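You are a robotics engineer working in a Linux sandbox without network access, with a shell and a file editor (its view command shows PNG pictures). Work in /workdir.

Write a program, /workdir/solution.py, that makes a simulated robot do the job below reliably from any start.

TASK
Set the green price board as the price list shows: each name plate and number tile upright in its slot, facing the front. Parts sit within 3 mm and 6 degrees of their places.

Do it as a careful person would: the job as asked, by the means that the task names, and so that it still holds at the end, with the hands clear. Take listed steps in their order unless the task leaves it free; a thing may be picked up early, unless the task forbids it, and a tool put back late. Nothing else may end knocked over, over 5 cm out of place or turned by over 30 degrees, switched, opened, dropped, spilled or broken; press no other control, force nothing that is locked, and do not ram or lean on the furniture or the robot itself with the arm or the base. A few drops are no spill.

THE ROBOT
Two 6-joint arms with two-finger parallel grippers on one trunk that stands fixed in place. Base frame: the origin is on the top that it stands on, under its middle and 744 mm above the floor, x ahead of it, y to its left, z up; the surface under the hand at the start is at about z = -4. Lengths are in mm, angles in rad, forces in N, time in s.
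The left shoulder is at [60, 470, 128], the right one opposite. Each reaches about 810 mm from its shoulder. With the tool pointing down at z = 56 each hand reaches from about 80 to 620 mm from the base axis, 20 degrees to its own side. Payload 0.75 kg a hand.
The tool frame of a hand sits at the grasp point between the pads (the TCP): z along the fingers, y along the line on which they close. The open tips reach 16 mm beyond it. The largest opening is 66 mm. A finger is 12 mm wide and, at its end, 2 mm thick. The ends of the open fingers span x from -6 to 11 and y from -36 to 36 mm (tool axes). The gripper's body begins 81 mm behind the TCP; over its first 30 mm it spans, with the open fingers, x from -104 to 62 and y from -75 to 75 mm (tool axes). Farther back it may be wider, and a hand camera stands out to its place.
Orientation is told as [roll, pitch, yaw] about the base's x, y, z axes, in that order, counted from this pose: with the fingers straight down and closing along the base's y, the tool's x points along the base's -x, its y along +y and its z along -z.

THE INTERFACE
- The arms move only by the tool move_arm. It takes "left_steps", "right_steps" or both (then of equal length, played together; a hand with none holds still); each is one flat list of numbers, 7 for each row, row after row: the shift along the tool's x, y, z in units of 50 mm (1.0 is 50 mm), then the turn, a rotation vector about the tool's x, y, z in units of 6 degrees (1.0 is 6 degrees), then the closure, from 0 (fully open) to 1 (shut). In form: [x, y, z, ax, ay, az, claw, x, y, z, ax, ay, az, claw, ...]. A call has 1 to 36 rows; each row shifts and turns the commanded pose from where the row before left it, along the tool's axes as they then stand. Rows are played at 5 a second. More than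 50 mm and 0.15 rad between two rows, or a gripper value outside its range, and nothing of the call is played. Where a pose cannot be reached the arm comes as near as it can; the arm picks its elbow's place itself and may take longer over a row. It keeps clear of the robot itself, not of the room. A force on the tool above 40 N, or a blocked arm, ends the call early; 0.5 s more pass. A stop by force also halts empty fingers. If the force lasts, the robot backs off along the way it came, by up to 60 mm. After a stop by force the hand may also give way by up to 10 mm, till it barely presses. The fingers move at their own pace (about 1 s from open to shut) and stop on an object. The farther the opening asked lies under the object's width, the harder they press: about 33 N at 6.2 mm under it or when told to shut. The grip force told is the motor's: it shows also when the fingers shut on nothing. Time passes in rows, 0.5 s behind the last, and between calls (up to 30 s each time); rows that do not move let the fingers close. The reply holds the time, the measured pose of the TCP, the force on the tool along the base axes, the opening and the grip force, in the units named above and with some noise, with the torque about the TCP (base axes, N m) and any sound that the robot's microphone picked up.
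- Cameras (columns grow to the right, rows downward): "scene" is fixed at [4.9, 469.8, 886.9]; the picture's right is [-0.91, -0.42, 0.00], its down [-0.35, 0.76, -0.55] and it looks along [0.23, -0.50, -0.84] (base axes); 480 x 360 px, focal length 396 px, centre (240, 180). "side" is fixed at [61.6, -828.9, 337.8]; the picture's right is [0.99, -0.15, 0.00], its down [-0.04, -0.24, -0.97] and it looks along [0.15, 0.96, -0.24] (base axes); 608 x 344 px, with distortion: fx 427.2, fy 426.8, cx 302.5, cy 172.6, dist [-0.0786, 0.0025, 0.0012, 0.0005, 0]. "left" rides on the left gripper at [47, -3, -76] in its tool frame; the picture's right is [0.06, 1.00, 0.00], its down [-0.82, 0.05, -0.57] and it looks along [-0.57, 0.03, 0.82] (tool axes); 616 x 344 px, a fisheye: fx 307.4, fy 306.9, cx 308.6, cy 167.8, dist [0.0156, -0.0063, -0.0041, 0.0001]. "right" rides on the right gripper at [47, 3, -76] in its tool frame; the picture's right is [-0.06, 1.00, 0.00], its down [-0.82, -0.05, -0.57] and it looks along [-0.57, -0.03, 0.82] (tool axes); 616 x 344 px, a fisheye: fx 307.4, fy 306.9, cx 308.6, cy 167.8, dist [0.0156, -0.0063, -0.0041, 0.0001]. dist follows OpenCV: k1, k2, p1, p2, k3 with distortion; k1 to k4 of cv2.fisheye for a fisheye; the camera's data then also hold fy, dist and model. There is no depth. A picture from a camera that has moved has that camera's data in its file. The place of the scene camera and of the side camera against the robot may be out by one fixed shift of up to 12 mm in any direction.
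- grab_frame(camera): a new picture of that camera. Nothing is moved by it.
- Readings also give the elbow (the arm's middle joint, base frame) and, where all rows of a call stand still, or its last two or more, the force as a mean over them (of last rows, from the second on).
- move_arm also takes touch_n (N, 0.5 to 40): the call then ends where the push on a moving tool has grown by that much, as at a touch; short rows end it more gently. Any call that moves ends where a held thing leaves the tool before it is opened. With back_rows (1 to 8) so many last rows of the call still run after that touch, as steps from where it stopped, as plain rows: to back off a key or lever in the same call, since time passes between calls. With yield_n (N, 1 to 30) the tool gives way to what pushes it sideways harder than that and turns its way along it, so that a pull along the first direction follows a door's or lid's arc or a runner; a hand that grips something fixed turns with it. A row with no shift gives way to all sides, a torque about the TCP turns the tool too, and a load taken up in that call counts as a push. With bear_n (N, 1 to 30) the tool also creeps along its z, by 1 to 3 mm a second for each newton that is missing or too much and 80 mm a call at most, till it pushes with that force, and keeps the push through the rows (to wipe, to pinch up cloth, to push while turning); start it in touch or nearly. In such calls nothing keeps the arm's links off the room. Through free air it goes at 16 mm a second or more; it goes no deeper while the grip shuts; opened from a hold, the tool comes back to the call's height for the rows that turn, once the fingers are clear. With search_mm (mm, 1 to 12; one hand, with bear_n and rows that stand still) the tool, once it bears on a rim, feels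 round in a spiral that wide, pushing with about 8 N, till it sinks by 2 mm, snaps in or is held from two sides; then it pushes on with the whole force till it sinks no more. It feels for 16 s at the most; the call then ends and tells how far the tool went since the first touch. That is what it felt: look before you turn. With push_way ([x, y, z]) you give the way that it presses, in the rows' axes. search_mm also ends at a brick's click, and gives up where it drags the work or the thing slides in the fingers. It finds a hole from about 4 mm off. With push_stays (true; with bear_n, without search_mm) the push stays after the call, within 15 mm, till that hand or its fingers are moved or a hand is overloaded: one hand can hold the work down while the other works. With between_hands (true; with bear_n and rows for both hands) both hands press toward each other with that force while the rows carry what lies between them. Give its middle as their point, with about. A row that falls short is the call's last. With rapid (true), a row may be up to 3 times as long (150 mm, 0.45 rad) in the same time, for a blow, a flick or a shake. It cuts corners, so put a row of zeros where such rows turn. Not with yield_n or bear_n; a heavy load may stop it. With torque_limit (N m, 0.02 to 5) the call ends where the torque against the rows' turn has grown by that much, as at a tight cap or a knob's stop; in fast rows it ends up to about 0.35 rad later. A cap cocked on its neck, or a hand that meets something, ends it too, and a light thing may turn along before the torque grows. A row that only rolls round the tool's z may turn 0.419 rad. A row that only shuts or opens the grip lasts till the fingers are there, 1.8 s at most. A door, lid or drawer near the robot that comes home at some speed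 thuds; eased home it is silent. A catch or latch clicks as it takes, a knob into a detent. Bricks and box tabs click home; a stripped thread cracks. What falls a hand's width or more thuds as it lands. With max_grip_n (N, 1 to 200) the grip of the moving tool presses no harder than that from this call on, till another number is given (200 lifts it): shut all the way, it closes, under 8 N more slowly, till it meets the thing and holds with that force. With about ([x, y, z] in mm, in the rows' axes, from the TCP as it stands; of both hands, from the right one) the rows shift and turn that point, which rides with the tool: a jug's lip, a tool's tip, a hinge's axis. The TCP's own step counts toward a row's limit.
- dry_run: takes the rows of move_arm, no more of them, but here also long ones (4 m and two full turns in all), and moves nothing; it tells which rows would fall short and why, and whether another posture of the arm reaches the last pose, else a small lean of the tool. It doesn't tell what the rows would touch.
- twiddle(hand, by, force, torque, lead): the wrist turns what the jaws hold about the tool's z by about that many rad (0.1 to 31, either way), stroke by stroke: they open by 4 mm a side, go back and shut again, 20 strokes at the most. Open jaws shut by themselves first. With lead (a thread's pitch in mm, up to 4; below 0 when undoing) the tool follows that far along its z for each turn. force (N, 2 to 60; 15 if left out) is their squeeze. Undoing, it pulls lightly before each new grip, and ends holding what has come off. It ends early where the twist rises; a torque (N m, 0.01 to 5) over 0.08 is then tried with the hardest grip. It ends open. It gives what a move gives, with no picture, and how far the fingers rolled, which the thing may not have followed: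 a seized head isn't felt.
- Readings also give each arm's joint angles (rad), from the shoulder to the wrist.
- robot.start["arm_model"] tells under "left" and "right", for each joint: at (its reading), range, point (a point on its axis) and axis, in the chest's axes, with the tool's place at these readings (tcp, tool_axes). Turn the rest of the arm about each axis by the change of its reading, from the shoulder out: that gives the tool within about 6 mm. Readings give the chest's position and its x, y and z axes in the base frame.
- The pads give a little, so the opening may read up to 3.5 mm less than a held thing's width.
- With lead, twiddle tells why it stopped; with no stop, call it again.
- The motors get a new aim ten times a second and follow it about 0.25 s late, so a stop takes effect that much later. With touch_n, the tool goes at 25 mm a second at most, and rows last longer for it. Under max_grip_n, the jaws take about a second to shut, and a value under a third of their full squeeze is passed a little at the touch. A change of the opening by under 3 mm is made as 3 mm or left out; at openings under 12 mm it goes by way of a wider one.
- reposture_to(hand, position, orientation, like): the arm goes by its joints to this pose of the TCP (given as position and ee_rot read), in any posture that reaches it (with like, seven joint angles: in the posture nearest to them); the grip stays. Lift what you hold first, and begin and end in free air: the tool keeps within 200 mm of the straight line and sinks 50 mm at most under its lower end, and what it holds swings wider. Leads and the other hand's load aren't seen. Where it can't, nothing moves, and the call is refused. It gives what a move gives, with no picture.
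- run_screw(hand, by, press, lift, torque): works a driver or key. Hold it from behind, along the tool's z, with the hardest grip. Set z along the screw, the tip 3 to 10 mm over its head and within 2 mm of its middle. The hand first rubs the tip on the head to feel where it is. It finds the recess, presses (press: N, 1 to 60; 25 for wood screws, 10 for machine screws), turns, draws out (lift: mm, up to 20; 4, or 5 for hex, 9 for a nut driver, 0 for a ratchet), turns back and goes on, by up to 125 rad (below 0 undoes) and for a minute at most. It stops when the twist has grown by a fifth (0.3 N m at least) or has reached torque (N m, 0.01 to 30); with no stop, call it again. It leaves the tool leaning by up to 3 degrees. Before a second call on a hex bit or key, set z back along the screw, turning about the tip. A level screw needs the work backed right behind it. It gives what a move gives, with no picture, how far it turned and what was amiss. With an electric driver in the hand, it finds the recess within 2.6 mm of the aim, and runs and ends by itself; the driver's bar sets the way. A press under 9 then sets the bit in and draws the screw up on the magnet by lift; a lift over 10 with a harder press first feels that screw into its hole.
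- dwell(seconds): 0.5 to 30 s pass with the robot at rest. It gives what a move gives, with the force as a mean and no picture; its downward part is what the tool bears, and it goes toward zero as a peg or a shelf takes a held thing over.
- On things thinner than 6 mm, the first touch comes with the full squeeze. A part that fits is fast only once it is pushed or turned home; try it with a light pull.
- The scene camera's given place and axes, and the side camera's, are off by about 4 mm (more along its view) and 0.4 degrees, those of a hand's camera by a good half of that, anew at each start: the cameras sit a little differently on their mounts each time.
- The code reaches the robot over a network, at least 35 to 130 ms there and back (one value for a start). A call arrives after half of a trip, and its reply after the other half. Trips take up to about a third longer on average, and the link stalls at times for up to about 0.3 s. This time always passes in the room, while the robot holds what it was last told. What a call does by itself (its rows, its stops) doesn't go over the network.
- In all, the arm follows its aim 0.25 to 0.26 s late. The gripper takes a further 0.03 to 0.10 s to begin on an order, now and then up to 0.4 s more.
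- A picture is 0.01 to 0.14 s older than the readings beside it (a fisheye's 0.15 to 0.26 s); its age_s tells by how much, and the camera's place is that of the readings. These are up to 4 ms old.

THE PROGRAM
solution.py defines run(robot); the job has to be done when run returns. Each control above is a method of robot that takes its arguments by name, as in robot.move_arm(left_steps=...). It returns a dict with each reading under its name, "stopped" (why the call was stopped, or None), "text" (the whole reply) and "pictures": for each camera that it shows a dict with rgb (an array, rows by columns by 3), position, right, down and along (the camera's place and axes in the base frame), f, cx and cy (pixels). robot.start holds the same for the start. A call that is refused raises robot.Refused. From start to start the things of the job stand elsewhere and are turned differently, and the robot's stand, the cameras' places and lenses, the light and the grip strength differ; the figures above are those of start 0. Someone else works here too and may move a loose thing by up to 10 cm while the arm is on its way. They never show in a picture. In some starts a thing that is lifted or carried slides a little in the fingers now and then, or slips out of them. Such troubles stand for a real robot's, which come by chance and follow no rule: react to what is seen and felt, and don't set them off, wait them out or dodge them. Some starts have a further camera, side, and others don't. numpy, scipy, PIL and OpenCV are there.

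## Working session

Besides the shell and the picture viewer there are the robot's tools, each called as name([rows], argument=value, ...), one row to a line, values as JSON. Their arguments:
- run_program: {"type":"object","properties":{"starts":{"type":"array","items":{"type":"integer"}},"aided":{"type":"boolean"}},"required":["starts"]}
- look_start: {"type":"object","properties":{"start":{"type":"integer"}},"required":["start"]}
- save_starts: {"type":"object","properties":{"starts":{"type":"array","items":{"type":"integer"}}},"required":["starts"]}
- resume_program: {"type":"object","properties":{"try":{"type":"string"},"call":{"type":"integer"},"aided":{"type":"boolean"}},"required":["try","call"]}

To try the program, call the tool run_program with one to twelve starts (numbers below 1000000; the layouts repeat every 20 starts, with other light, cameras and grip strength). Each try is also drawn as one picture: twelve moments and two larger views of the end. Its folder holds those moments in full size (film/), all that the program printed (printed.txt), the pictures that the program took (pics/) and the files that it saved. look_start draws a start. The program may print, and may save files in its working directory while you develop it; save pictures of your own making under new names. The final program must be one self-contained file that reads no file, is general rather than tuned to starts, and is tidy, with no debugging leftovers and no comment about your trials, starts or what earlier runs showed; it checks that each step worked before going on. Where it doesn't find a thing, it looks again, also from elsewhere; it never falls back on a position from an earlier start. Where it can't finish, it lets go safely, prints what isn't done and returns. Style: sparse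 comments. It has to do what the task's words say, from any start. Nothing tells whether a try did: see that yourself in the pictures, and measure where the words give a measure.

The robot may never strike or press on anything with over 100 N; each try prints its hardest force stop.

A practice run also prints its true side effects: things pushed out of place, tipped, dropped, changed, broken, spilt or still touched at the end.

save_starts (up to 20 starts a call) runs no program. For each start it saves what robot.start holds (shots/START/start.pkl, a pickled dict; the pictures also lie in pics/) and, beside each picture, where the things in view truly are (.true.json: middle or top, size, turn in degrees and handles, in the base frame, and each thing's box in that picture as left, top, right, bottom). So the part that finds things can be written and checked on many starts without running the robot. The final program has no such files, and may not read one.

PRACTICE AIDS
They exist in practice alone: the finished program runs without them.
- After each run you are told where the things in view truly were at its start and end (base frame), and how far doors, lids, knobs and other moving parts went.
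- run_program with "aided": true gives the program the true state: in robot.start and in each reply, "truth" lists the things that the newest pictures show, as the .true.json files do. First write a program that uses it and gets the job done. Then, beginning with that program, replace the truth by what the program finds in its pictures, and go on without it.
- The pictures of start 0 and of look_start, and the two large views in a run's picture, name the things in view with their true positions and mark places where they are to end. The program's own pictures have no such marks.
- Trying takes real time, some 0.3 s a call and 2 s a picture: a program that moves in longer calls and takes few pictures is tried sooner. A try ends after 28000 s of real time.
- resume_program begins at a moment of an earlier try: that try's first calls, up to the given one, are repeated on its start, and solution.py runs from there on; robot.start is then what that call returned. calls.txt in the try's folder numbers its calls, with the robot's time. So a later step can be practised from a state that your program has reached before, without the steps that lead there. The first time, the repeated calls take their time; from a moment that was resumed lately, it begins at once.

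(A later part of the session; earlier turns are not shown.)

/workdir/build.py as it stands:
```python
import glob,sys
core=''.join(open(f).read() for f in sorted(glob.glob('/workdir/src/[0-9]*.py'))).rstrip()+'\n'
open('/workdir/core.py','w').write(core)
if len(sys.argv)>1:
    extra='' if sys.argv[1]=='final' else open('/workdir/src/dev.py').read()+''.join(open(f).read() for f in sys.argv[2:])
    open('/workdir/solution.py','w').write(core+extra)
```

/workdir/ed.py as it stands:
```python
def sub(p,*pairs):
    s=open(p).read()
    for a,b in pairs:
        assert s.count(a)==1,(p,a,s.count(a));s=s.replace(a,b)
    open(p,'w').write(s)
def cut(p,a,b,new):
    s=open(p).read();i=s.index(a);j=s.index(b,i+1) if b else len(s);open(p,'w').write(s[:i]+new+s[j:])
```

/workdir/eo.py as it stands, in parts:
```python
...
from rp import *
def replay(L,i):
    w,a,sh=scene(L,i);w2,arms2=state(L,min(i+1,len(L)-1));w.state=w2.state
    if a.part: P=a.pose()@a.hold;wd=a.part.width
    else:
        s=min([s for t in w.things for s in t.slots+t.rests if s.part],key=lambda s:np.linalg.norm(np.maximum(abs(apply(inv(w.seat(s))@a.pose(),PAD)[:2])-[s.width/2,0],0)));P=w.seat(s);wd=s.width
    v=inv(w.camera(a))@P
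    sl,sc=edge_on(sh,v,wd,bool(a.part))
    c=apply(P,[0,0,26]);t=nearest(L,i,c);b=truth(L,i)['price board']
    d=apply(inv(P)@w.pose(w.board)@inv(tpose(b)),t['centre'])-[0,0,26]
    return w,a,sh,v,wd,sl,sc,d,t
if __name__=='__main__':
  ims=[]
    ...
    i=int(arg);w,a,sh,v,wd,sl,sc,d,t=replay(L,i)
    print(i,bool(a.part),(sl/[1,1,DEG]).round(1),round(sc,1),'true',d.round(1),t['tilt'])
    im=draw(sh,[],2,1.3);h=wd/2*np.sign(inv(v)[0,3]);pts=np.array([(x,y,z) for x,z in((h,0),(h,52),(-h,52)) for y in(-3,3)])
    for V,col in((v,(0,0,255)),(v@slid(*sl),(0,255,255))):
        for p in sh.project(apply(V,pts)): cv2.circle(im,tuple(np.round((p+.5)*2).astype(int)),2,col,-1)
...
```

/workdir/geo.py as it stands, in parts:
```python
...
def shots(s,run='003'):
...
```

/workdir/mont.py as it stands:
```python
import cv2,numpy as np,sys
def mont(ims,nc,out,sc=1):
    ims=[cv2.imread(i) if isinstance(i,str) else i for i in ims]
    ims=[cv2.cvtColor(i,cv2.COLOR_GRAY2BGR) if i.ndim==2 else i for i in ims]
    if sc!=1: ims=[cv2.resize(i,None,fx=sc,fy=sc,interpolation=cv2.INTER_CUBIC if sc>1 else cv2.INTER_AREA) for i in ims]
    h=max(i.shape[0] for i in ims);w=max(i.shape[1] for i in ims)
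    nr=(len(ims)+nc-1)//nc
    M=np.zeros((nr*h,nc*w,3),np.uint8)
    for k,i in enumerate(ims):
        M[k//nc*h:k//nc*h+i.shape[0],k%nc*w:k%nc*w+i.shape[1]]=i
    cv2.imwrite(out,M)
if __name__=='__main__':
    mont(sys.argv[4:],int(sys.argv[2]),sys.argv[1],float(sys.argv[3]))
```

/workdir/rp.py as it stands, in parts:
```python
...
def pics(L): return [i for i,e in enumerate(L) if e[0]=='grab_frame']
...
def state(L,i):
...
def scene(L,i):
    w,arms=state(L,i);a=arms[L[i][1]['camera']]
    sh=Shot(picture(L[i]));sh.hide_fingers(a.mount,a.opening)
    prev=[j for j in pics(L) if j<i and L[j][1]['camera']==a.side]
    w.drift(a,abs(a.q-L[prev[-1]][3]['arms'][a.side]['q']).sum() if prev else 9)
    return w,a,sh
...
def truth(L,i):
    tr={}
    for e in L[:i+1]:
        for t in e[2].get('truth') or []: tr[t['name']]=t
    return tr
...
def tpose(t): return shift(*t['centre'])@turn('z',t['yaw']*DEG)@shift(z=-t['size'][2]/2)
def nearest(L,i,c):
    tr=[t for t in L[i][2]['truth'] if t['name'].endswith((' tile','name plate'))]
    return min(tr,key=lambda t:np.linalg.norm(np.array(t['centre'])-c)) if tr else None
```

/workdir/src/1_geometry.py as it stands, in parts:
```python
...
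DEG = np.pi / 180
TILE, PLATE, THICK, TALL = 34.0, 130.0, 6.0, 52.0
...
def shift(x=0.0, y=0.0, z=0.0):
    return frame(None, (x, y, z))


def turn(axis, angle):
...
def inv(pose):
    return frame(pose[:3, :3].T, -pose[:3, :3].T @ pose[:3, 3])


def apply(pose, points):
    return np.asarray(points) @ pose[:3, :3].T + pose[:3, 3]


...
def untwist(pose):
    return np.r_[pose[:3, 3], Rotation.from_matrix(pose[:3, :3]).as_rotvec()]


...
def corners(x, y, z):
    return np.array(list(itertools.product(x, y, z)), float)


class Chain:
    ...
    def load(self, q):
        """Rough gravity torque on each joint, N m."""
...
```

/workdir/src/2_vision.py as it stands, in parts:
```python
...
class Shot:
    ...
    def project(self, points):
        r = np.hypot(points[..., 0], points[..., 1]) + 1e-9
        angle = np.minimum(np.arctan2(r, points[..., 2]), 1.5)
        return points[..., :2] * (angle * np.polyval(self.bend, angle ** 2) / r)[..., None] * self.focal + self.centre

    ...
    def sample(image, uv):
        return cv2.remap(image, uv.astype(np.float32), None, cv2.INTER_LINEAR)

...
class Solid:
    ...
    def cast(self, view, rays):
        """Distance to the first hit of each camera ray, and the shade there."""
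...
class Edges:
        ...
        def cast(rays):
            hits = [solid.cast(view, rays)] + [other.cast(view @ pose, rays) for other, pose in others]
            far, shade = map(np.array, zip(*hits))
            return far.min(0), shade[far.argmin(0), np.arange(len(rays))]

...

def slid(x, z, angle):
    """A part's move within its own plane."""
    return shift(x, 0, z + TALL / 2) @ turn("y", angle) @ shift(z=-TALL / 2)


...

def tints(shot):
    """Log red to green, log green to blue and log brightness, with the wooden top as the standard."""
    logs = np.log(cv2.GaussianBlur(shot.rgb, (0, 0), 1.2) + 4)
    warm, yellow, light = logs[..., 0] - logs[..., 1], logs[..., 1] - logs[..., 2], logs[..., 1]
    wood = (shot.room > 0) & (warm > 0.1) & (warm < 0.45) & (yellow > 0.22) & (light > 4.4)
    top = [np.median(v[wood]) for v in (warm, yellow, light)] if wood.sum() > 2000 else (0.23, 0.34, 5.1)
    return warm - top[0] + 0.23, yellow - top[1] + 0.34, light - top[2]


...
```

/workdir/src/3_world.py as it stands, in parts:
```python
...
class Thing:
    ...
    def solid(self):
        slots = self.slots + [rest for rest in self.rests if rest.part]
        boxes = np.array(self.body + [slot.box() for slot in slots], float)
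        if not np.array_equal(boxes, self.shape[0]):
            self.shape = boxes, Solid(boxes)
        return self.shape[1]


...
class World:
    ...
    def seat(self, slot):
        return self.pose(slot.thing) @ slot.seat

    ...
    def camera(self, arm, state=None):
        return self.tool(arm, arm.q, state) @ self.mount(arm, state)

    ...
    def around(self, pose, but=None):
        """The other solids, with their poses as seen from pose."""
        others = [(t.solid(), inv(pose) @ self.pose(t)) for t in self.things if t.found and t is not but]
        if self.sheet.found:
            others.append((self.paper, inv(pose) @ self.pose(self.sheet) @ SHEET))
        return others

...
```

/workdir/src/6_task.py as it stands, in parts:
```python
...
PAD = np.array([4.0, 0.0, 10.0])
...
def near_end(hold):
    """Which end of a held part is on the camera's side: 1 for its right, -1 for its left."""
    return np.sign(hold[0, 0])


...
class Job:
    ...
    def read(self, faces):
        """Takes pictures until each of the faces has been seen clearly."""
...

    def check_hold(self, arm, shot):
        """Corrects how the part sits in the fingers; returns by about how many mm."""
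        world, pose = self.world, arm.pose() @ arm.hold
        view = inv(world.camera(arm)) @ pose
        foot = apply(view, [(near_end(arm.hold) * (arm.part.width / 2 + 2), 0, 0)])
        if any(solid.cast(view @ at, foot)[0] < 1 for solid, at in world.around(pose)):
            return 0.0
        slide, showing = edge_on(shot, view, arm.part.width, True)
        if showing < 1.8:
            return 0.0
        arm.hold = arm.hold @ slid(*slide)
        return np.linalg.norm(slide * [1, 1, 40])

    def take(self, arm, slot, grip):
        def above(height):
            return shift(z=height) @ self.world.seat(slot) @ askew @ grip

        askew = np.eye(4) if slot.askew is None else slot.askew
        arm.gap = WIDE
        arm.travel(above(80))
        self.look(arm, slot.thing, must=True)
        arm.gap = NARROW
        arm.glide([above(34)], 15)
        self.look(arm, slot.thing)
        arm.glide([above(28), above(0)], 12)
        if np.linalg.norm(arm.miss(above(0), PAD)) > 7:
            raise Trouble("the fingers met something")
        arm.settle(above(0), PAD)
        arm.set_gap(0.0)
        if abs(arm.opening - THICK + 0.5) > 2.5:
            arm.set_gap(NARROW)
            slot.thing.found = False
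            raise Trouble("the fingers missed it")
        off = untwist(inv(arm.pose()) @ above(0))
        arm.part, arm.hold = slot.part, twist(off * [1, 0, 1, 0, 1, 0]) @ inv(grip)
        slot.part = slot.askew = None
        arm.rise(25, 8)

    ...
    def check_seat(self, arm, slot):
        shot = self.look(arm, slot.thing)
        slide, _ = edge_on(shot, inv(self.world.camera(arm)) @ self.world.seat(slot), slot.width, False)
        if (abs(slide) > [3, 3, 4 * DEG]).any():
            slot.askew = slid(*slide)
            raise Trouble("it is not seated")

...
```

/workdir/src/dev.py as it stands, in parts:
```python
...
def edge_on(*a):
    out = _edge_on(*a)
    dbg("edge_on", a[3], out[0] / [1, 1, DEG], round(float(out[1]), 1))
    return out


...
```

View /workdir/v/m.png

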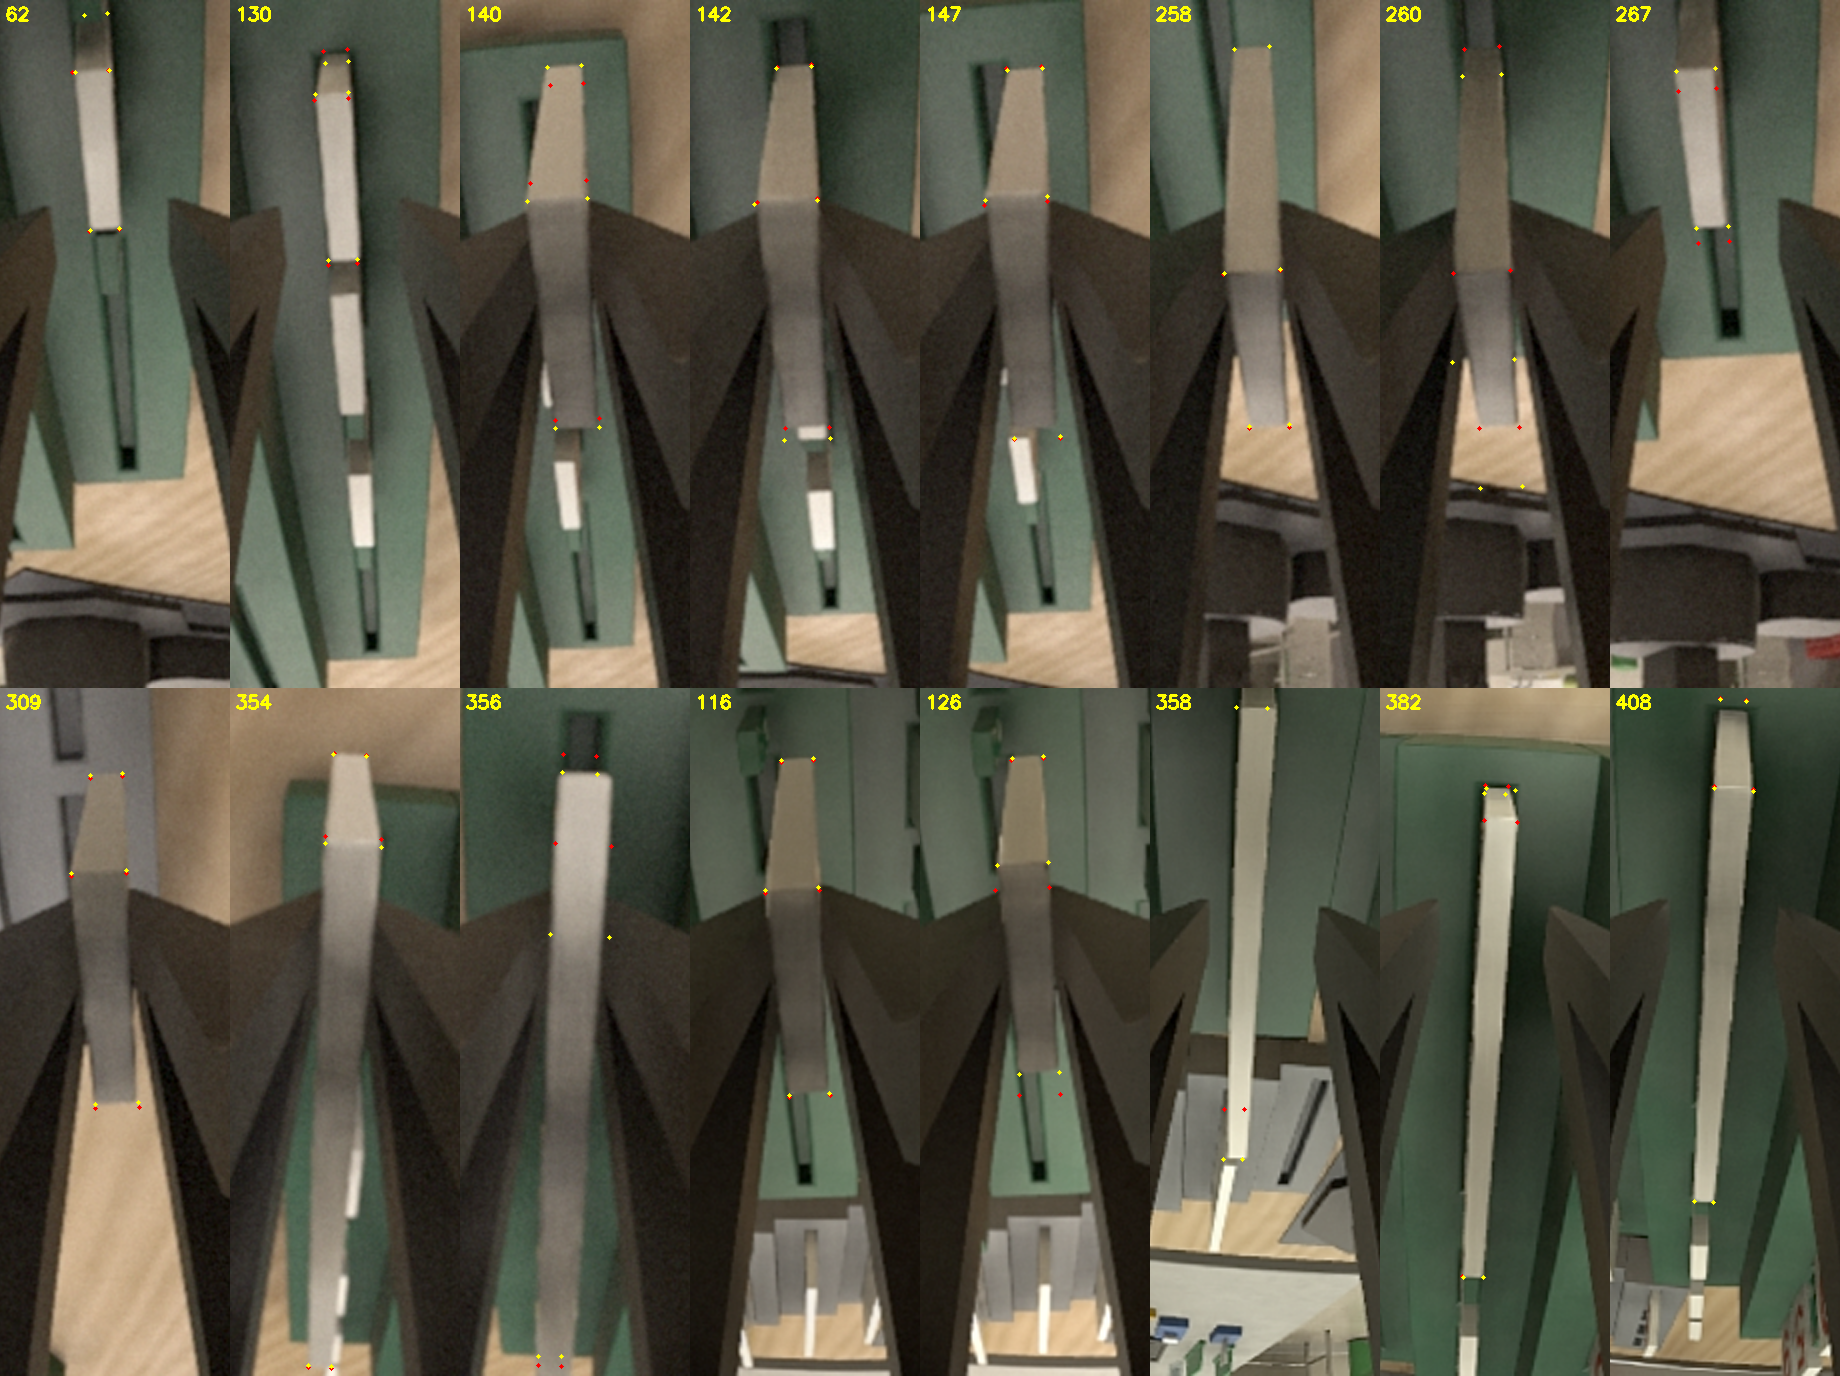

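```bash
cd /workdir && cat > e.py <<'E'
from ed import *
p='src/2_vision.py'
cut(p,'def slid(','def tints','''def edge_on(shot, view, width, pivot, foot_shows):
    """How a part that is seen edge on has moved from its view, within its own plane.

    Its outline has three bends: the near foot and both ends of the top. Returns the move, whether
    it is more than the error of the view, and how many of the bends were seen.
    """
    eye = inv(view)[:3, 3] * [1, 0, 1]
    near = np.sign(eye[0])
    bends = np.array([(1, 0, 0), (1, 0, 1), (-1, 0, 1)]) * [near * width / 2, 1, TALL]

    def slid(x, z, angle):
        return shift(x, 0, z) @ shift(*pivot) @ turn("y", angle * DEG) @ shift(*-pivot)

    def bearings(points):
        return np.arctan2(near * (eye - points)[:, 0], (eye - points)[:, 2]) * shot.focal[0]

    outline = np.linspace(bends[:-1], bends[1:], 20, axis=1).reshape(-1, 3)
    sweep = np.arange(bearings(bends).min() - 120, bearings(bends).max() + 120, 0.25)
    far = np.interp(sweep, np.maximum.accumulate(bearings(outline)), np.linalg.norm(outline - eye, axis=1))
    angle = sweep / shot.focal[0]
    spine = eye - far[:, None] * np.c_[near * np.sin(angle), 0 * angle, np.cos(angle)]
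    uv = shot.project(apply(view, spine + corners([0], np.linspace(-1.5, 1.5, 7), [0])[:, None]))
    line = shot.sample(shot.linear, uv).mean(0)
    slope = 4 * ndimage.gaussian_filter1d(line, 4, 0, 1) / (ndimage.gaussian_filter1d(line, 14, 0) + 0.01)
    strength = np.hypot(slope.mean(1), 2.5 * slope.std(1))
    strength *= ndimage.minimum_filter1d((uv[3, :, 1] > 0) & (uv[3, :, 1] < len(shot.rgb) - 1), 25)
    peaks = (strength > 0.05) & (strength == ndimage.maximum_filter1d(strength, 29))
    places, worth = sweep[peaks], 7 * np.tanh((strength[peaks] - 0.04) / 0.12)

    expected, best = bearings(bends), None
    options = [[-1, *sorted(np.flatnonzero(abs(places - at) < 90), key=lambda k: abs(places[k] - at))[:6]] for at in expected]
    for choice in itertools.product(options[0] if foot_shows else [-1], *options[1:]):
        seen = np.array(choice) >= 0
        chosen = np.array(choice)[seen]
        for moved, sigma in ((False, (0.9, 0.9, 0.8)), (True, (4.0, 5.0, 9.0))) if (np.diff(chosen) > 0).all() else ():
            move = np.zeros(3)
            for _ in range(1 + 2 * moved):
                at, *nudged = (bearings(apply(slid(*(move + step) * sigma), bends)) for step in 0.01 * np.eye(4, 3, -1))
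                jac = 100 * (nudged - at).T
                step = np.linalg.solve(jac[seen].T @ jac[seen] + 0.4 * np.eye(3),
                                       jac[seen].T @ (places[chosen] - at[seen]) - 0.4 * move)
                move, at = move + step, at + jac @ step
            within = (places > at[1 - foot_shows:2].min() + 2) & (places < at[2] - 2) & (abs(places - at[1]) > 4)
            cost = (move @ move + ((places[chosen] - at[seen]) ** 2).sum() / 0.4) / 2 + 4.5 * moved
            cost += worth[within].sum() - worth[chosen].sum()
            if best is None or cost < best[0]:
                best = cost, slid(*move * sigma), moved, seen.sum()
    return best[1:]


''')
p='src/6_task.py'
cut(p,'    def check_hold','    def take','''    def check_hold(self, arm, shot, least):
        """Corrects how the part sits in the fingers; returns whether it has stayed as it was."""
        world, pose = self.world, arm.pose() @ arm.hold
        view = inv(world.camera(arm)) @ pose
        foot = apply(view, [(near_end(arm.hold) * (arm.part.width / 2 + 2), 0, 0)])
        clear = all(solid.cast(view @ at, foot)[0] > 1 for solid, at in world.around(pose))
        move, moved, bends = edge_on(shot, view, arm.part.width, apply(inv(arm.hold), PAD), clear)
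        if bends >= least:
            arm.hold = arm.hold @ move
        return not moved

''')
sub(p,('''        slide, _ = edge_on(shot, inv(self.world.camera(arm)) @ self.world.seat(slot), slot.width, False)
        if (abs(slide) > [3, 3, 4 * DEG]).any():
            slot.askew = slid(*slide)
''','''        view = inv(self.world.camera(arm)) @ self.world.seat(slot)
        move, moved, _ = edge_on(shot, view, slot.width, np.array([0, 0, slot.depth]), False)
        if moved:
            slot.askew = move
'''))
sub('src/dev.py',('''a[3], out[0] / [1, 1, DEG], round(float(out[1]), 1))''','''a[4], (apply(out[0], [0, 0, 26]) - [0, 0, 26])[::2], round(float(untwist(out[0])[4] / DEG), 1), "MOVED" if out[1] else "", out[2])'''))
sub('eo.py',('sl,sc=edge_on(sh,v,wd,bool(a.part))','sl,*sc=edge_on(sh,v,wd,apply(inv(a.hold),PAD) if a.part else np.array([0,0,14.]),bool(a.part))'),
("(sl/[1,1,DEG]).round(1),round(sc,1)","par(sl),sc"),('slid(*sl)','sl'),("if __name__","def par(m): return np.r_[(apply(m,[0,0,26])-[0,0,26])[::2],untwist(m)[4]/DEG].round(1)\nif __name__"))
E
python3 e.py; python3 build.py; cat > t.py <<'E'
from eo import *
import re,time
for name in sys.argv[1:]:
    L=load(name);print(name);E=[]
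    ids={int(m) for m in re.findall(r'\[(\d+)\] edge_on False',open(f'runs/{name}/notes.txt').read())}
    for i in pics(L):
        if not(i in ids or L[i][3]['arms'][L[i][1]['camera']]['part']): continue
        if name=='011_start11' and i>360: break
        w,a,sh,v,wd,sl,sc,d,t=replay(L,i);p=par(sl)
        tilt=np.arccos((w.camera(a)@v@sl)[2,2])/DEG
        e=np.r_[p[:2]-d[::2],tilt-t['tilt']];E.append(e)
        if (abs(e)>[2.2,2,1.8]).any() or sc[1]<2+bool(a.part) or (sc[0] and not a.part): print(i,int(wd),bool(a.part),p,sc[0],int(sc[1]),'err',e.round(1))
    print(len(E),np.median(E,0),1.48*np.median(np.abs(E),0))
E
time python3 t.py 011_start11 011_start17 010_start0 010_start2 008_start1 008_start3 008_start6
```

```text
011_start11
56 34 True [-1.9 -1.2  1.9] True 3 err [-3.  -1.2  1.9]
147 34 True [-0.1 -0.1  0.9] False 3 err [0.  2.1 0.4]
169 34 True [ 0.4 -0.3  0.1] False 2 err [ 0.2 -0.9  0.2]
171 34 True [-0.  0.  0.] False 2 err [-0.8 -0.7  0.1]
176 34 True [0.  0.1 0. ] False 2 err [ 0.2  0.2 -0.6]
180 34 True [  5.1   4.1 -12.7] True 3 err [ 5.2  3.  12.9]
186 34 True [-0.  0.  0.] False 2 err [-0.1 -0.7  0.4]
188 34 True [  4.3   3.  -10.8] True 3 err [ 3.5  2.2 11.4]
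204 34 True [ 0.3 -0.2  0. ] False 2 err [-0.5 -0.   0.3]
206 34 True [  5.6   4.3 -14.1] True 3 err [ 5.5  4.6 14.8]
211 34 True [-0. -0. -0.] False 2 err [-0.5 -0.2  0.5]
213 34 True [-0.  -0.1 -0. ] False 2 err [ 0.2 -0.2 -0.2]
231 34 True [ 0.3 -0.3 -0. ] False 2 err [-0.3 -0.1 -0.9]
236 34 True [0.1 0.1 0. ] False 2 err [-0.2 -0.4 -1. ]
267 34 False [ 2.1 -1.5  0.9] False 2 err [-2.8 -1.5  0.9]
356 130 True [-7.9 -2.7  0.9] True 2 err [ -7.8 -17.1 -20. ]
40 [-0.5  -0.23  0.13] [0.89 0.63 0.6 ]
011_start17
118 34 True [-6.7 -9.2  8.7] True 3 err [-7.7 -5.8  8.7]
249 34 True [-1.7 -0.9  1.1] False 3 err [-2.6 -0.4  1. ]
336 130 True [  3.8 -18.8  -6.9] True 3 err [ 0.4  4.1 -0.2]
344 130 True [ 0.1 -0.  -0.4] False 3 err [ 2.2  8.6 -7.4]
349 130 True [ 3.9 -2.6  1.2] True 3 err [ 3.5 10.6  3.4]
358 130 False [-5.1 10.9  4.3] True 2 err [ 2.9  3.9 -2.7]
371 130 True [ 6.1  7.2 -5.8] True 2 err [ 0.8 -2.4 -1.1]
373 130 True [ 5.8  7.4 -6.3] True 2 err [ 0.4 -2.6 -0.3]
421 130 True [-0.4  2.1 -0.4] False 3 err [ 0.3  3.7 -0.1]
60 [-0.37 -0.27  0.02] [0.83 0.66 0.43]
010_start0
155 34 True [  2.8   2.6 -24.9] True 2 err [-2.  -2.8 -1.2]
157 34 True [  2.8   2.6 -25. ] True 2 err [-1.9 -2.5 -1.2]
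163 34 True [  2.7   2.6 -24.7] True 2 err [-1.7 -2.9 -1.6]
194 130 True [-5.6  4.  -6.8] True 3 err [-6.1  1.6  1.8]
204 130 True [-5.4  0.4 -7.1] True 3 err [-5.9 -1.7  5. ]
219 130 True [-6.2  7.4 -6.2] True 3 err [-7.4  2.3  0.1]
246 130 True [-6.2  2.7 -6.2] True 3 err [-6.  -0.2  3.3]
283 130 True [-7.1  7.6 -5.5] True 3 err [-7.5  2.8  0.7]
296 130 True [-0.1  7.5 -4.8] True 3 err [ 0.3  2.  -0.4]
32 [-0.14 -0.35 -0.11] [0.48 1.31 0.71]
010_start2
171 34 True [  8.3  -2.2 -12.9] True 2 err [  2.5  -7.7 -16.9]
181 34 True [ 9.9 -9.  -5.4] True 2 err [  4.5 -15.  -27.8]
183 34 True [ 9.9 -9.  -5.3] True 2 err [  4.1 -14.7 -27.6]
186 34 True [  8.4  -2.1 -13.2] True 2 err [  2.6  -7.5 -19.8]
330 130 True [-5.5  5.8 -7.3] True 3 err [-5.5  0.2  3.2]
333 130 True [-5.   4.5 -7.7] True 3 err [-5.6 -1.7  3.8]
32 [-0.2  -0.21  0.16] [0.83 1.05 0.5 ]
008_start1
84 34 True [-2.6 -2.1  2.2] True 3 err [-3.2 -3.1  2.2]
106 34 True [-0.5  0.3 -0.2] False 2 err [ 0.  -0.5  0.3]
132 34 True [-11.7  -8.9  11.9] True 3 err [-11.4  -9.2  11.9]
178 34 True [-3.4 -2.8  2.7] True 3 err [-3.  -3.6  2.5]
203 34 True [-10.7 -12.    9.1] True 3 err [-10.2  -8.4   8.1]
25 [-0.48 -0.98  0.27] [0.71 1.46 0.63]
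008_start3
57 34 True [-6.8 -8.   6.3] True 3 err [-7.4 -5.8  6.1]
60 34 True [-4.2 -6.   3.4] True 3 err [-4.5 -3.9  2.6]
84 34 True [-4.7 -4.   3.4] True 3 err [-5.5 -3.8  3.5]
133 34 True [-6.9 -5.4  6.4] True 3 err [-7.5 -6.1  6.4]
174 34 True [0.9 3.1 0.4] True 3 err [ 1.3  3.  -0.6]
201 34 True [-6.7 -4.4  4. ] True 3 err [-6.5 -5.3  2.5]
207 34 True [-15.1  -9.6  10. ] True 3 err [-15.7 -10.   10.1]
233 34 True [-4.1 -3.5  3.8] True 3 err [-4.6 -4.   3.9]
275 130 True [ 0.1  0.4 -0.3] False 2 err [-1.6  0.  -0.2]
303 130 True [0.8 3.4 0.7] True 3 err [ 0.4  3.4 -0.1]
34 [-0.73 -0.85  0.31] [1.14 1.64 0.74]
008_start6
67 34 True [-11.   -8.3  10.7] True 3 err [-10.1  -8.3  10.6]
89 34 True [-6.1 -4.8  5.1] True 3 err [-5.2 -5.   5. ]
140 34 True [-6.5 -4.2  3.7] True 3 err [-5.4 -4.2  3.5]
143 34 True [-0.3  0.  -0.4] False 2 err [0.6 0.2 0.3]
204 34 True [-0.2  0.6 -0.3] False 2 err [0.2 0.7 0.2]
210 34 True [-0.2  0.6 -0.3] False 2 err [ 0.5  0.7 -0.3]
216 34 True [-0.3  0.6 -0.4] False 2 err [0.8 0.5 0.3]
243 34 True [-2.   0.1  2.4] True 3 err [-2.3 -0.8  2.8]
25 [ 0.24 -0.24  0.24] [0.85 0.75 0.48]
real	0m23.241s
user	0m21.041s
sys	0m2.349s
```

```bash
cd /workdir && python3 - <<'E'
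from ed import *
sub('eo.py',('np.array([0,0,14.]),bool(a.part))','np.array([0,0,14.]),bool(a.part) and all(s.cast(v@at,apply(v,[(near_end(a.hold)*(wd/2+2),0,0)]))[0]>1 for s,at in w.around(P)))'))
E
python3 eo.py 011_start11 56 169 180 206 011_start17 249 344 349 371 421 010_start0 194 204 010_start2 330 008_start3 174 303 275 008_start6 243
```

```text
56 True [0.2 0.1 0.4] [False, np.int64(2)] true [ 1.1  0.7 -0. ] 6
169 True [ 0.4 -0.3  0.1] [False, np.int64(2)] true [0.2 1.  0.6] 0
180 True [  5.1   4.1 -12.7] [True, np.int64(3)] true [-0.1  1.   1.1] 6
206 True [  5.6   4.3 -14.1] [True, np.int64(3)] true [ 0.1  0.4 -0.3] 5
249 True [0. 0. 0.] [False, np.int64(2)] true [ 0.9 -0.3 -0.5] 6
344 True [ 0.1 -0.  -0.4] [False, np.int64(3)] true [-2.1 -0.1 -8.6] 8
349 True [ 3.9 -2.6  1.2] [True, np.int64(3)] true [  0.4  -0.3 -13.2] 0
371 True [ 6.1  7.2 -5.8] [True, np.int64(2)] true [5.3 0.3 9.6] 6
421 True [-0.4  2.1 -0.4] [False, np.int64(3)] true [-0.7  0.2 -1.6] 3
194 True [-5.6  4.  -6.8] [True, np.int64(3)] true [0.5 1.1 2.4] 5
204 True [-5.4  0.4 -7.1] [True, np.int64(3)] true [0.5 0.5 2.1] 2
330 True [-5.5  5.8 -7.3] [True, np.int64(3)] true [0.  1.3 5.6] 4
174 True [0.9 3.1 0.4] [True, np.int64(3)] true [-0.4  1.6  0.1] 1
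303 True [0.8 3.4 0.7] [True, np.int64(3)] true [ 0.4 -0.5  0. ] 1
275 True [ 0.1  0.4 -0.3] [False, np.int64(2)] true [ 1.7 -0.5  0.4] 1
243 True [-0.1  1.   1.1] [False, np.int64(2)] true [0.3 0.2 0.9] 0
```

View /workdir/v/m.png

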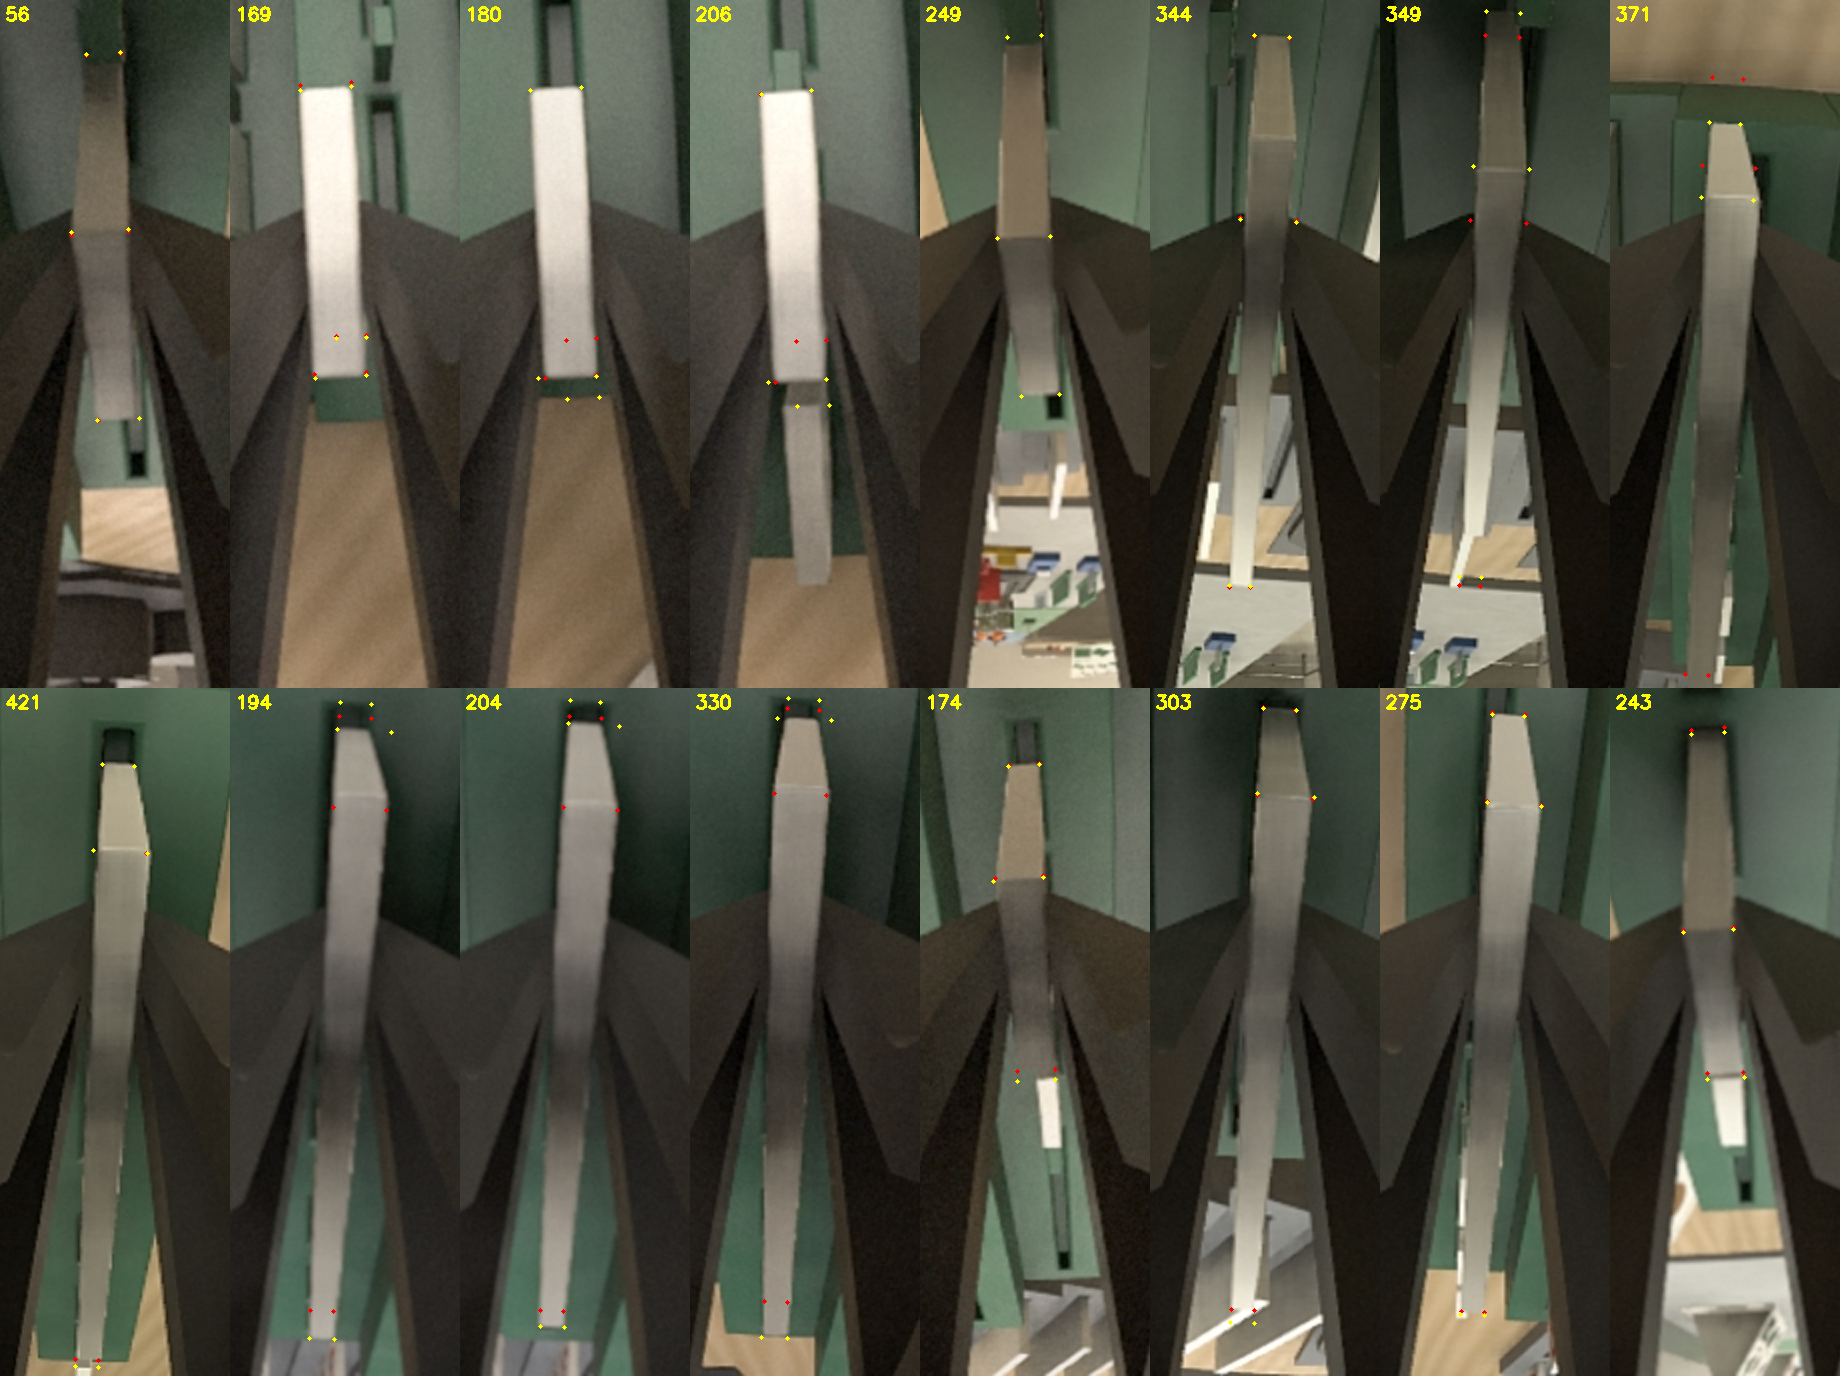

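```bash
cd /workdir && cat > e.py <<'E'
from ed import *
p='src/2_vision.py'
cut(p,'def edge_on(','def tints','''def cross_lines(shots, uv):
    """Along a strip sampled every quarter pixel: how clearly a line crosses it in all the shots, and its redness."""
    strengths, hues = [], []
    for shot in shots:
        line = shot.sample(shot.linear, uv).mean(0) + 0.002
        level = ndimage.gaussian_filter1d(line, 14, 0) + 0.01
        slope, bend = (4 ** order * ndimage.gaussian_filter1d(line, 4, 0, order, truncate=6) / level for order in (1, 2))
        strengths.append(np.maximum(np.hypot(slope.mean(1), 2.5 * slope.std(1)), -2 * bend.mean(1)))
        hues.append(ndimage.gaussian_filter1d(np.log(line[:, 0] / line[:, 1]), 4))
    inside = ndimage.minimum_filter1d((uv[0, :, 1] > 0) & (uv[0, :, 1] < len(shots[0].rgb) - 1), 25)
    return inside * (0.9 * np.min(strengths, 0) + 0.1 * np.max(strengths, 0)), np.min(hues, 0)


def edge_on(shots, view, width, pivot, foot_shows):
    """How a part that is seen edge on has moved from its view, within its own plane.

    Its outline has three bends: the near foot and both ends of the top. Returns the move, whether
    it is more than the error of the view, and how many of the bends were seen.
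    """
    eye, focal = inv(view)[:3, 3] * [1, 0, 1], shots[0].focal[0]
    near = np.sign(eye[0])
    bends = np.array([(1, 0, 0), (1, 0, 1), (-1, 0, 1)]) * [near * width / 2, 1, TALL]

    def slid(x, z, angle):
        return shift(x, 0, z) @ shift(*pivot) @ turn("y", angle * DEG) @ shift(*-pivot)

    def bearings(points):
        return np.arctan2(near * (eye - points)[:, 0], (eye - points)[:, 2]) * focal

    expected, outline = bearings(bends), np.linspace(bends[:-1], bends[1:], 20, axis=1).reshape(-1, 3)
    sweep = np.arange(expected.min() - 120, expected.max() + 120, 0.25)
    far = np.interp(sweep, np.minimum.accumulate(bearings(outline)[::-1])[::-1], np.linalg.norm(outline - eye, axis=1))
    spine = eye - far[:, None] * np.c_[near * np.sin(sweep / focal), 0 * sweep, np.cos(sweep / focal)]
    strip = shots[0].project(apply(view, spine + corners([0], np.linspace(-1.5, 1.5, 11), [0])[:, None]))
    strength, hue = cross_lines(shots, strip)
    green = np.cumsum(hue < np.percentile(hue[(sweep > expected[1]) & (sweep < expected[2])], 70) - 0.4)
    peaks = (strength > 0.045) & (strength == ndimage.maximum_filter1d(strength, 29))
    places, worth = sweep[peaks], 7 * np.tanh((strength[peaks] - 0.035) / 0.1)

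    best = None
    options = [[-1, *[k for k in np.argsort(abs(places - at))[:6] if abs(places[k] - at) < 100]] for at in expected]
    for choice in itertools.product(options[0] if foot_shows else [-1], *options[1:]):
        seen = np.array(choice) >= 0
        chosen = np.array(choice)[seen]
        for moved, sigma in ((False, (0.9, 0.9, 0.8)), (True, (3.0, 6.0, 9.0))) if (np.diff(chosen) > 0).all() else ():
            move = np.zeros(3)
            for _ in range(1 + 2 * moved):
                at, *nudged = (bearings(apply(slid(*(move + step) * sigma), bends)) for step in 0.01 * np.eye(4, 3, -1))
                jac = 100 * (nudged - at).T
                step = np.linalg.solve(jac[seen].T @ jac[seen] + 0.4 * np.eye(3),
                                       jac[seen].T @ (places[chosen] - at[seen]) - 0.4 * move)
                move, at = move + step, at + jac @ step
            span = at[1 - foot_shows:2].min() + 2, at[2] - 2
            within = (places > span[0]) & (places < span[1]) & (abs(places - at[1]) > 4)
            cost = (move @ move + ((places[chosen] - at[seen]) ** 2).sum() / 0.4) / 2 + 4.5 * moved
            cost += worth[within].sum() - worth[chosen].sum() + 0.2 * np.ptp(np.interp(span, sweep, green))
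            if best is None or cost < best[0]:
                best = cost, slid(*move * sigma), moved, seen.sum()
    return best[1:]


''')
sub('eo.py',('def replay(L,i):','def replay(L,i,more=()):'),('edge_on(sh,v','edge_on([sh]+[scene(L,k)[2] for k in more],v'))
E
python3 e.py; python3 build.py; cat > t.py <<'E'
from eo import *
import re,time
for name in sys.argv[1:]:
    L=load(name);print(name);E=[]
    ids={int(m) for m in re.findall(r'\[(\d+)\] edge_on False',open(f'runs/{name}/notes.txt').read())}
    P=pics(L)
    for i,j in zip(P,P[1:]+[P[-1]]):
        st=L[i][3]['arms'][L[i][1]['camera']];st2=L[j][3]['arms'][L[i][1]['camera']]
        if not(i in ids or st['part']): continue
        if name=='011_start11' and i>350: break
        more=[]
        if st['part'] and not name.startswith('010'):
            if not (st2['part'] and st['aim'][2,3]-st2['aim'][2,3]>30): continue
            more=[j]
        w,a,sh,v,wd,sl,sc,d,t=replay(L,i,more);p=par(sl)
        tilt=np.arccos((w.camera(a)@v@sl)[2,2])/DEG
        e=np.r_[p[:2]-d[::2],tilt-t['tilt']];E.append(e)
        if (abs(e)>[2.2,2,1.8]).any() or sc[1]<2+bool(a.part) or (sc[0] and not a.part): print(i,int(wd),bool(a.part),p,sc[0],int(sc[1]),'err',e.round(1))
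    print(len(E),np.median(E,0),1.48*np.median(np.abs(E),0))
E
time python3 t.py 011_start11 011_start17 010_start0 010_start2 008_start1 008_start3 008_start6
```

```text
011_start11
176 34 True [-0.  0.  0.] False 2 err [ 0.2  0.1 -0.7]
186 34 True [-0.  0.  0.] False 2 err [-0.1 -0.7  0.4]
204 34 True [ 0.2 -0.3  0. ] False 2 err [-0.6 -0.1  0.3]
211 34 True [-0.  -0.1 -0. ] False 2 err [-0.5 -0.3  0.5]
267 34 False [ 2.1 -1.5  0.9] False 2 err [-2.8 -1.5  0.9]
20 [-0.43 -0.25  0.14] [0.74 0.44 0.45]
011_start17
184 34 True [ 0.5 -1.4  0.7] False 2 err [-0.8 -2.   0.1]
336 130 True [  4.4 -17.7  -7.6] True 3 err [1.  5.2 0.6]
344 130 True [-0.4 -0.2 -0.2] False 2 err [ 1.7  8.4 -7.3]
358 130 False [-2.5 13.1  2.2] True 2 err [ 5.5  6.1 -4.8]
371 130 True [ 4.9 10.7 -6.5] True 2 err [-0.4  1.1 -0.4]
396 130 True [ 1.6 -0.7  0.3] False 2 err [-0.  -5.3 -8.6]
30 [-0.28 -0.1   0.11] [0.9  0.52 0.42]
010_start0
155 34 True [  3.3   3.1 -25.2] True 3 err [-1.5 -2.3 -0.9]
157 34 True [  3.8   3.8 -25.4] True 2 err [-0.9 -1.3 -0.7]
163 34 True [  3.8   3.8 -25.2] True 2 err [-0.6 -1.7 -1.1]
304 130 True [ 1.   5.  -5.6] True 2 err [ 0.7 -0.1  0.6]
32 [ 0.01 -0.35 -0.03] [0.4  0.97 0.57]
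010_start2
171 34 True [  6.9  -4.  -14.9] True 2 err [  1.1  -9.5 -14.9]
181 34 True [  7.5 -12.4 -10.4] True 2 err [  2.1 -18.4 -22.8]
183 34 True [  7.5 -12.5 -10.3] True 2 err [  1.7 -18.2 -22.7]
186 34 True [  4.4 -13.9   0.7] True 1 err [ -1.4 -19.3 -32.2]
333 130 True [ 1.   4.5 -4.3] True 2 err [ 0.4 -1.7  0.3]
32 [-0.39 -0.19 -0.08] [0.76 1.44 0.49]
008_start1
199 34 True [ 0.8 -3.1 -0.6] True 2 err [ 1.1  0.8 -0.5]
8 [-0.52 -0.73 -0.21] [0.83 1.23 0.45]
008_start3
55 34 True [-1.4 -4.4 -0.1] True 3 err [-0.8 -3.4  0.9]
201 34 True [-0.2 -0.3 -0.6] False 2 err [-0.  -1.2  0.1]
12 [-0.71 -0.87  0.  ] [1.06 1.54 0.27]
008_start6
140 34 True [-0.3  0.1 -0.3] False 2 err [0.8 0.1 0.5]
210 34 True [-0.2  0.6 -0.3] False 2 err [ 0.5  0.7 -0.3]
8 [0.78 0.13 0.02] [1.15 0.64 0.46]
real	0m16.442s
user	0m14.920s
sys	0m1.719s
```

```bash
cd /workdir && python3 eo.py 011_start17 184 186 336 339 344 358 396 398 400 008_start1 199 201 008_start3 55 57 2>&1 | tail -20; cat > t2.py <<'E'
from rp import *
for name in sys.argv[1:]:
  L=load(name);out=[]
  for i in pics(L):
    st=L[i][3]['arms'][L[i][1]['camera']]
    if not st['part']: h0=None;continue
    w,arms=state(L,i);a=arms[L[i][1]['camera']]
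    if h0 is None: h0=a.hold;out.append('\n')
    P=a.pose()@h0;c=apply(P,[0,0,26]);t=nearest(L,i,c)
    d=apply(inv(P)@w.pose(w.board)@inv(tpose(truth(L,i)['price board'])),t['centre'])-[0,0,26]
    out.append(f"{i} {d[::2].round()} t{t['tilt']}/{np.arccos(P[2,2])/DEG:.0f}")
  print(name,' | '.join(out))
E
python3 t2.py 011_start17 008_start1
```

```text
184 True [0.2 0.1 0.3] [False, np.int64(3)] true [1.3 1.  0.6] 1
186 True [ 1.3 -0.7  0.8] [False, np.int64(3)] true [ 1.6  0.3 -2.7] 7
336 True [  3.7 -18.6  -7.2] [True, np.int64(3)] true [  3.4  -0.9 -22.9] 7
339 True [-0.  -0.1 -0.2] [False, np.int64(2)] true [-1.7 -0.4 -8.2] 10
344 True [-2.6 -8.7  7.1] [True, np.int64(3)] true [-2.1 -0.1 -8.6] 8
358 False [-2.5 13.1  2.2] [True, np.int64(2)] true [-8.  -0.9  7. ] 7
396 True [1.6 6.7 8.4] [True, np.int64(3)] true [1.6 1.3 4.6] 10
Traceback (most recent call last):
  File "/workdir/eo.py", line 18, in <module>
    i=int(arg);w,a,sh,v,wd,sl,sc,d,t=replay(L,i)
                                     ~~~~~~^^^^^
  File "/workdir/eo.py", line 4, in replay
    w,a,sh=scene(L,i);w2,arms2=state(L,min(i+1,len(L)-1));w.state=w2.state
           ~~~~~^^^^^
  File "/workdir/rp.py", line 27, in scene
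    w,arms=state(L,i);a=arms[L[i][1]['camera']]
                             ~~~~~~~^^^^^^^^^^
KeyError: 'camera'
011_start17 
 | 55 [ 0. -3.] t1/0 | 57 [ 1. -2.] t6/5 | 
 | 73 [ 0. -1.] t0/0 | 76 [-0.  1.] t6/6 | 
 | 94 [ 0. -1.] t0/0 | 96 [-0.  0.] t6/6 | 
 | 116 [-0. -0.] t0/0 | 118 [ 1. -5.] t6/6 | 126 [ 2. -4.] t2/0 | 129 [ 2. -4.] t6/4 | 134 [ 1. -3.] t0/2 | 136 [ 2. -5.] t6/4 | 142 [ 1. -4.] t0/2 | 144 [ 1. -4.] t6/4 | 150 [ 2. -3.] t0/2 | 152 [ 1. -4.] t6/4 | 
 | 169 [ 1. -3.] t0/0 | 171 [ 0. -4.] t6/5 | 176 [ 1. -2.] t1/0 | 178 [ 0. -4.] t6/5 | 184 [ 1. -3.] t1/0 | 186 [ 1. -7.] t7/6 | 
 | 206 [ 0. -0.] t1/0 | 209 [-1. -0.] t6/6 | 216 [1. 1.] t0/1 | 218 [-0.  0.] t6/6 | 
 | 235 [ 0. -1.] t0/0 | 239 [ 0. -0.] t6/6 | 247 [0. 0.] t0/0 | 249 [ 1. -0.] t6/6 | 
 | 267 [-0.  0.] t0/0 | 271 [1. 0.] t6/6 | 
 | 293 [-1.  0.] t0/0 | 297 [-1. -0.] t6/6 | 
 | 316 [ 1. -0.] t1/1 | 319 [1. 1.] t3/2 | 
 | 336 [  5. -21.] t7/0 | 339 [  5. -21.] t10/17 | 344 [  4. -19.] t8/15 | 349 [  8. -24.] t0/17 | 
 | 371 [6. 9.] t6/1 | 373 [ 6. 10.] t9/2 | 
 | 396 [1. 5.] t10/1 | 401 [2. 3.] t2/9 | 
 | 419 [ 0. -2.] t1/0 | 421 [ 1. -2.] t3/3
008_start1 
 | 51 [-1.  2.] t1/1 | 54 [-0.  2.] t1/0 | 60 [1. 1.] t0/0 | 
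 | 78 [-0.  1.] t1/1 | 80 [0. 1.] t1/0 | 84 [0. 1.] t0/0 | 
 | 103 [0. 1.] t1/0 | 106 [-0.  1.] t0/0 | 110 [-1.  1.] t0/0 | 
 | 124 [-1.  1.] t1/1 | 126 [ 0. -0.] t0/0 | 132 [-0.  0.] t0/0 | 
 | 149 [0. 0.] t0/1 | 151 [-0.  0.] t0/0 | 157 [-0.  1.] t0/0 | 
 | 173 [0. 1.] t1/1 | 175 [-0. -0.] t0/0 | 178 [-0.  1.] t0/0 | 
 | 193 [ 0. -3.] t1/1 | 199 [-1. -4.] t1/0 | 203 [-0. -4.] t1/0 | 
 | 220 [0. 1.] t1/1 | 223 [0. 1.] t0/0 | 226 [-0.  1.] t0/0 | 
 | 245 [ 0. -3.] t1/1
```

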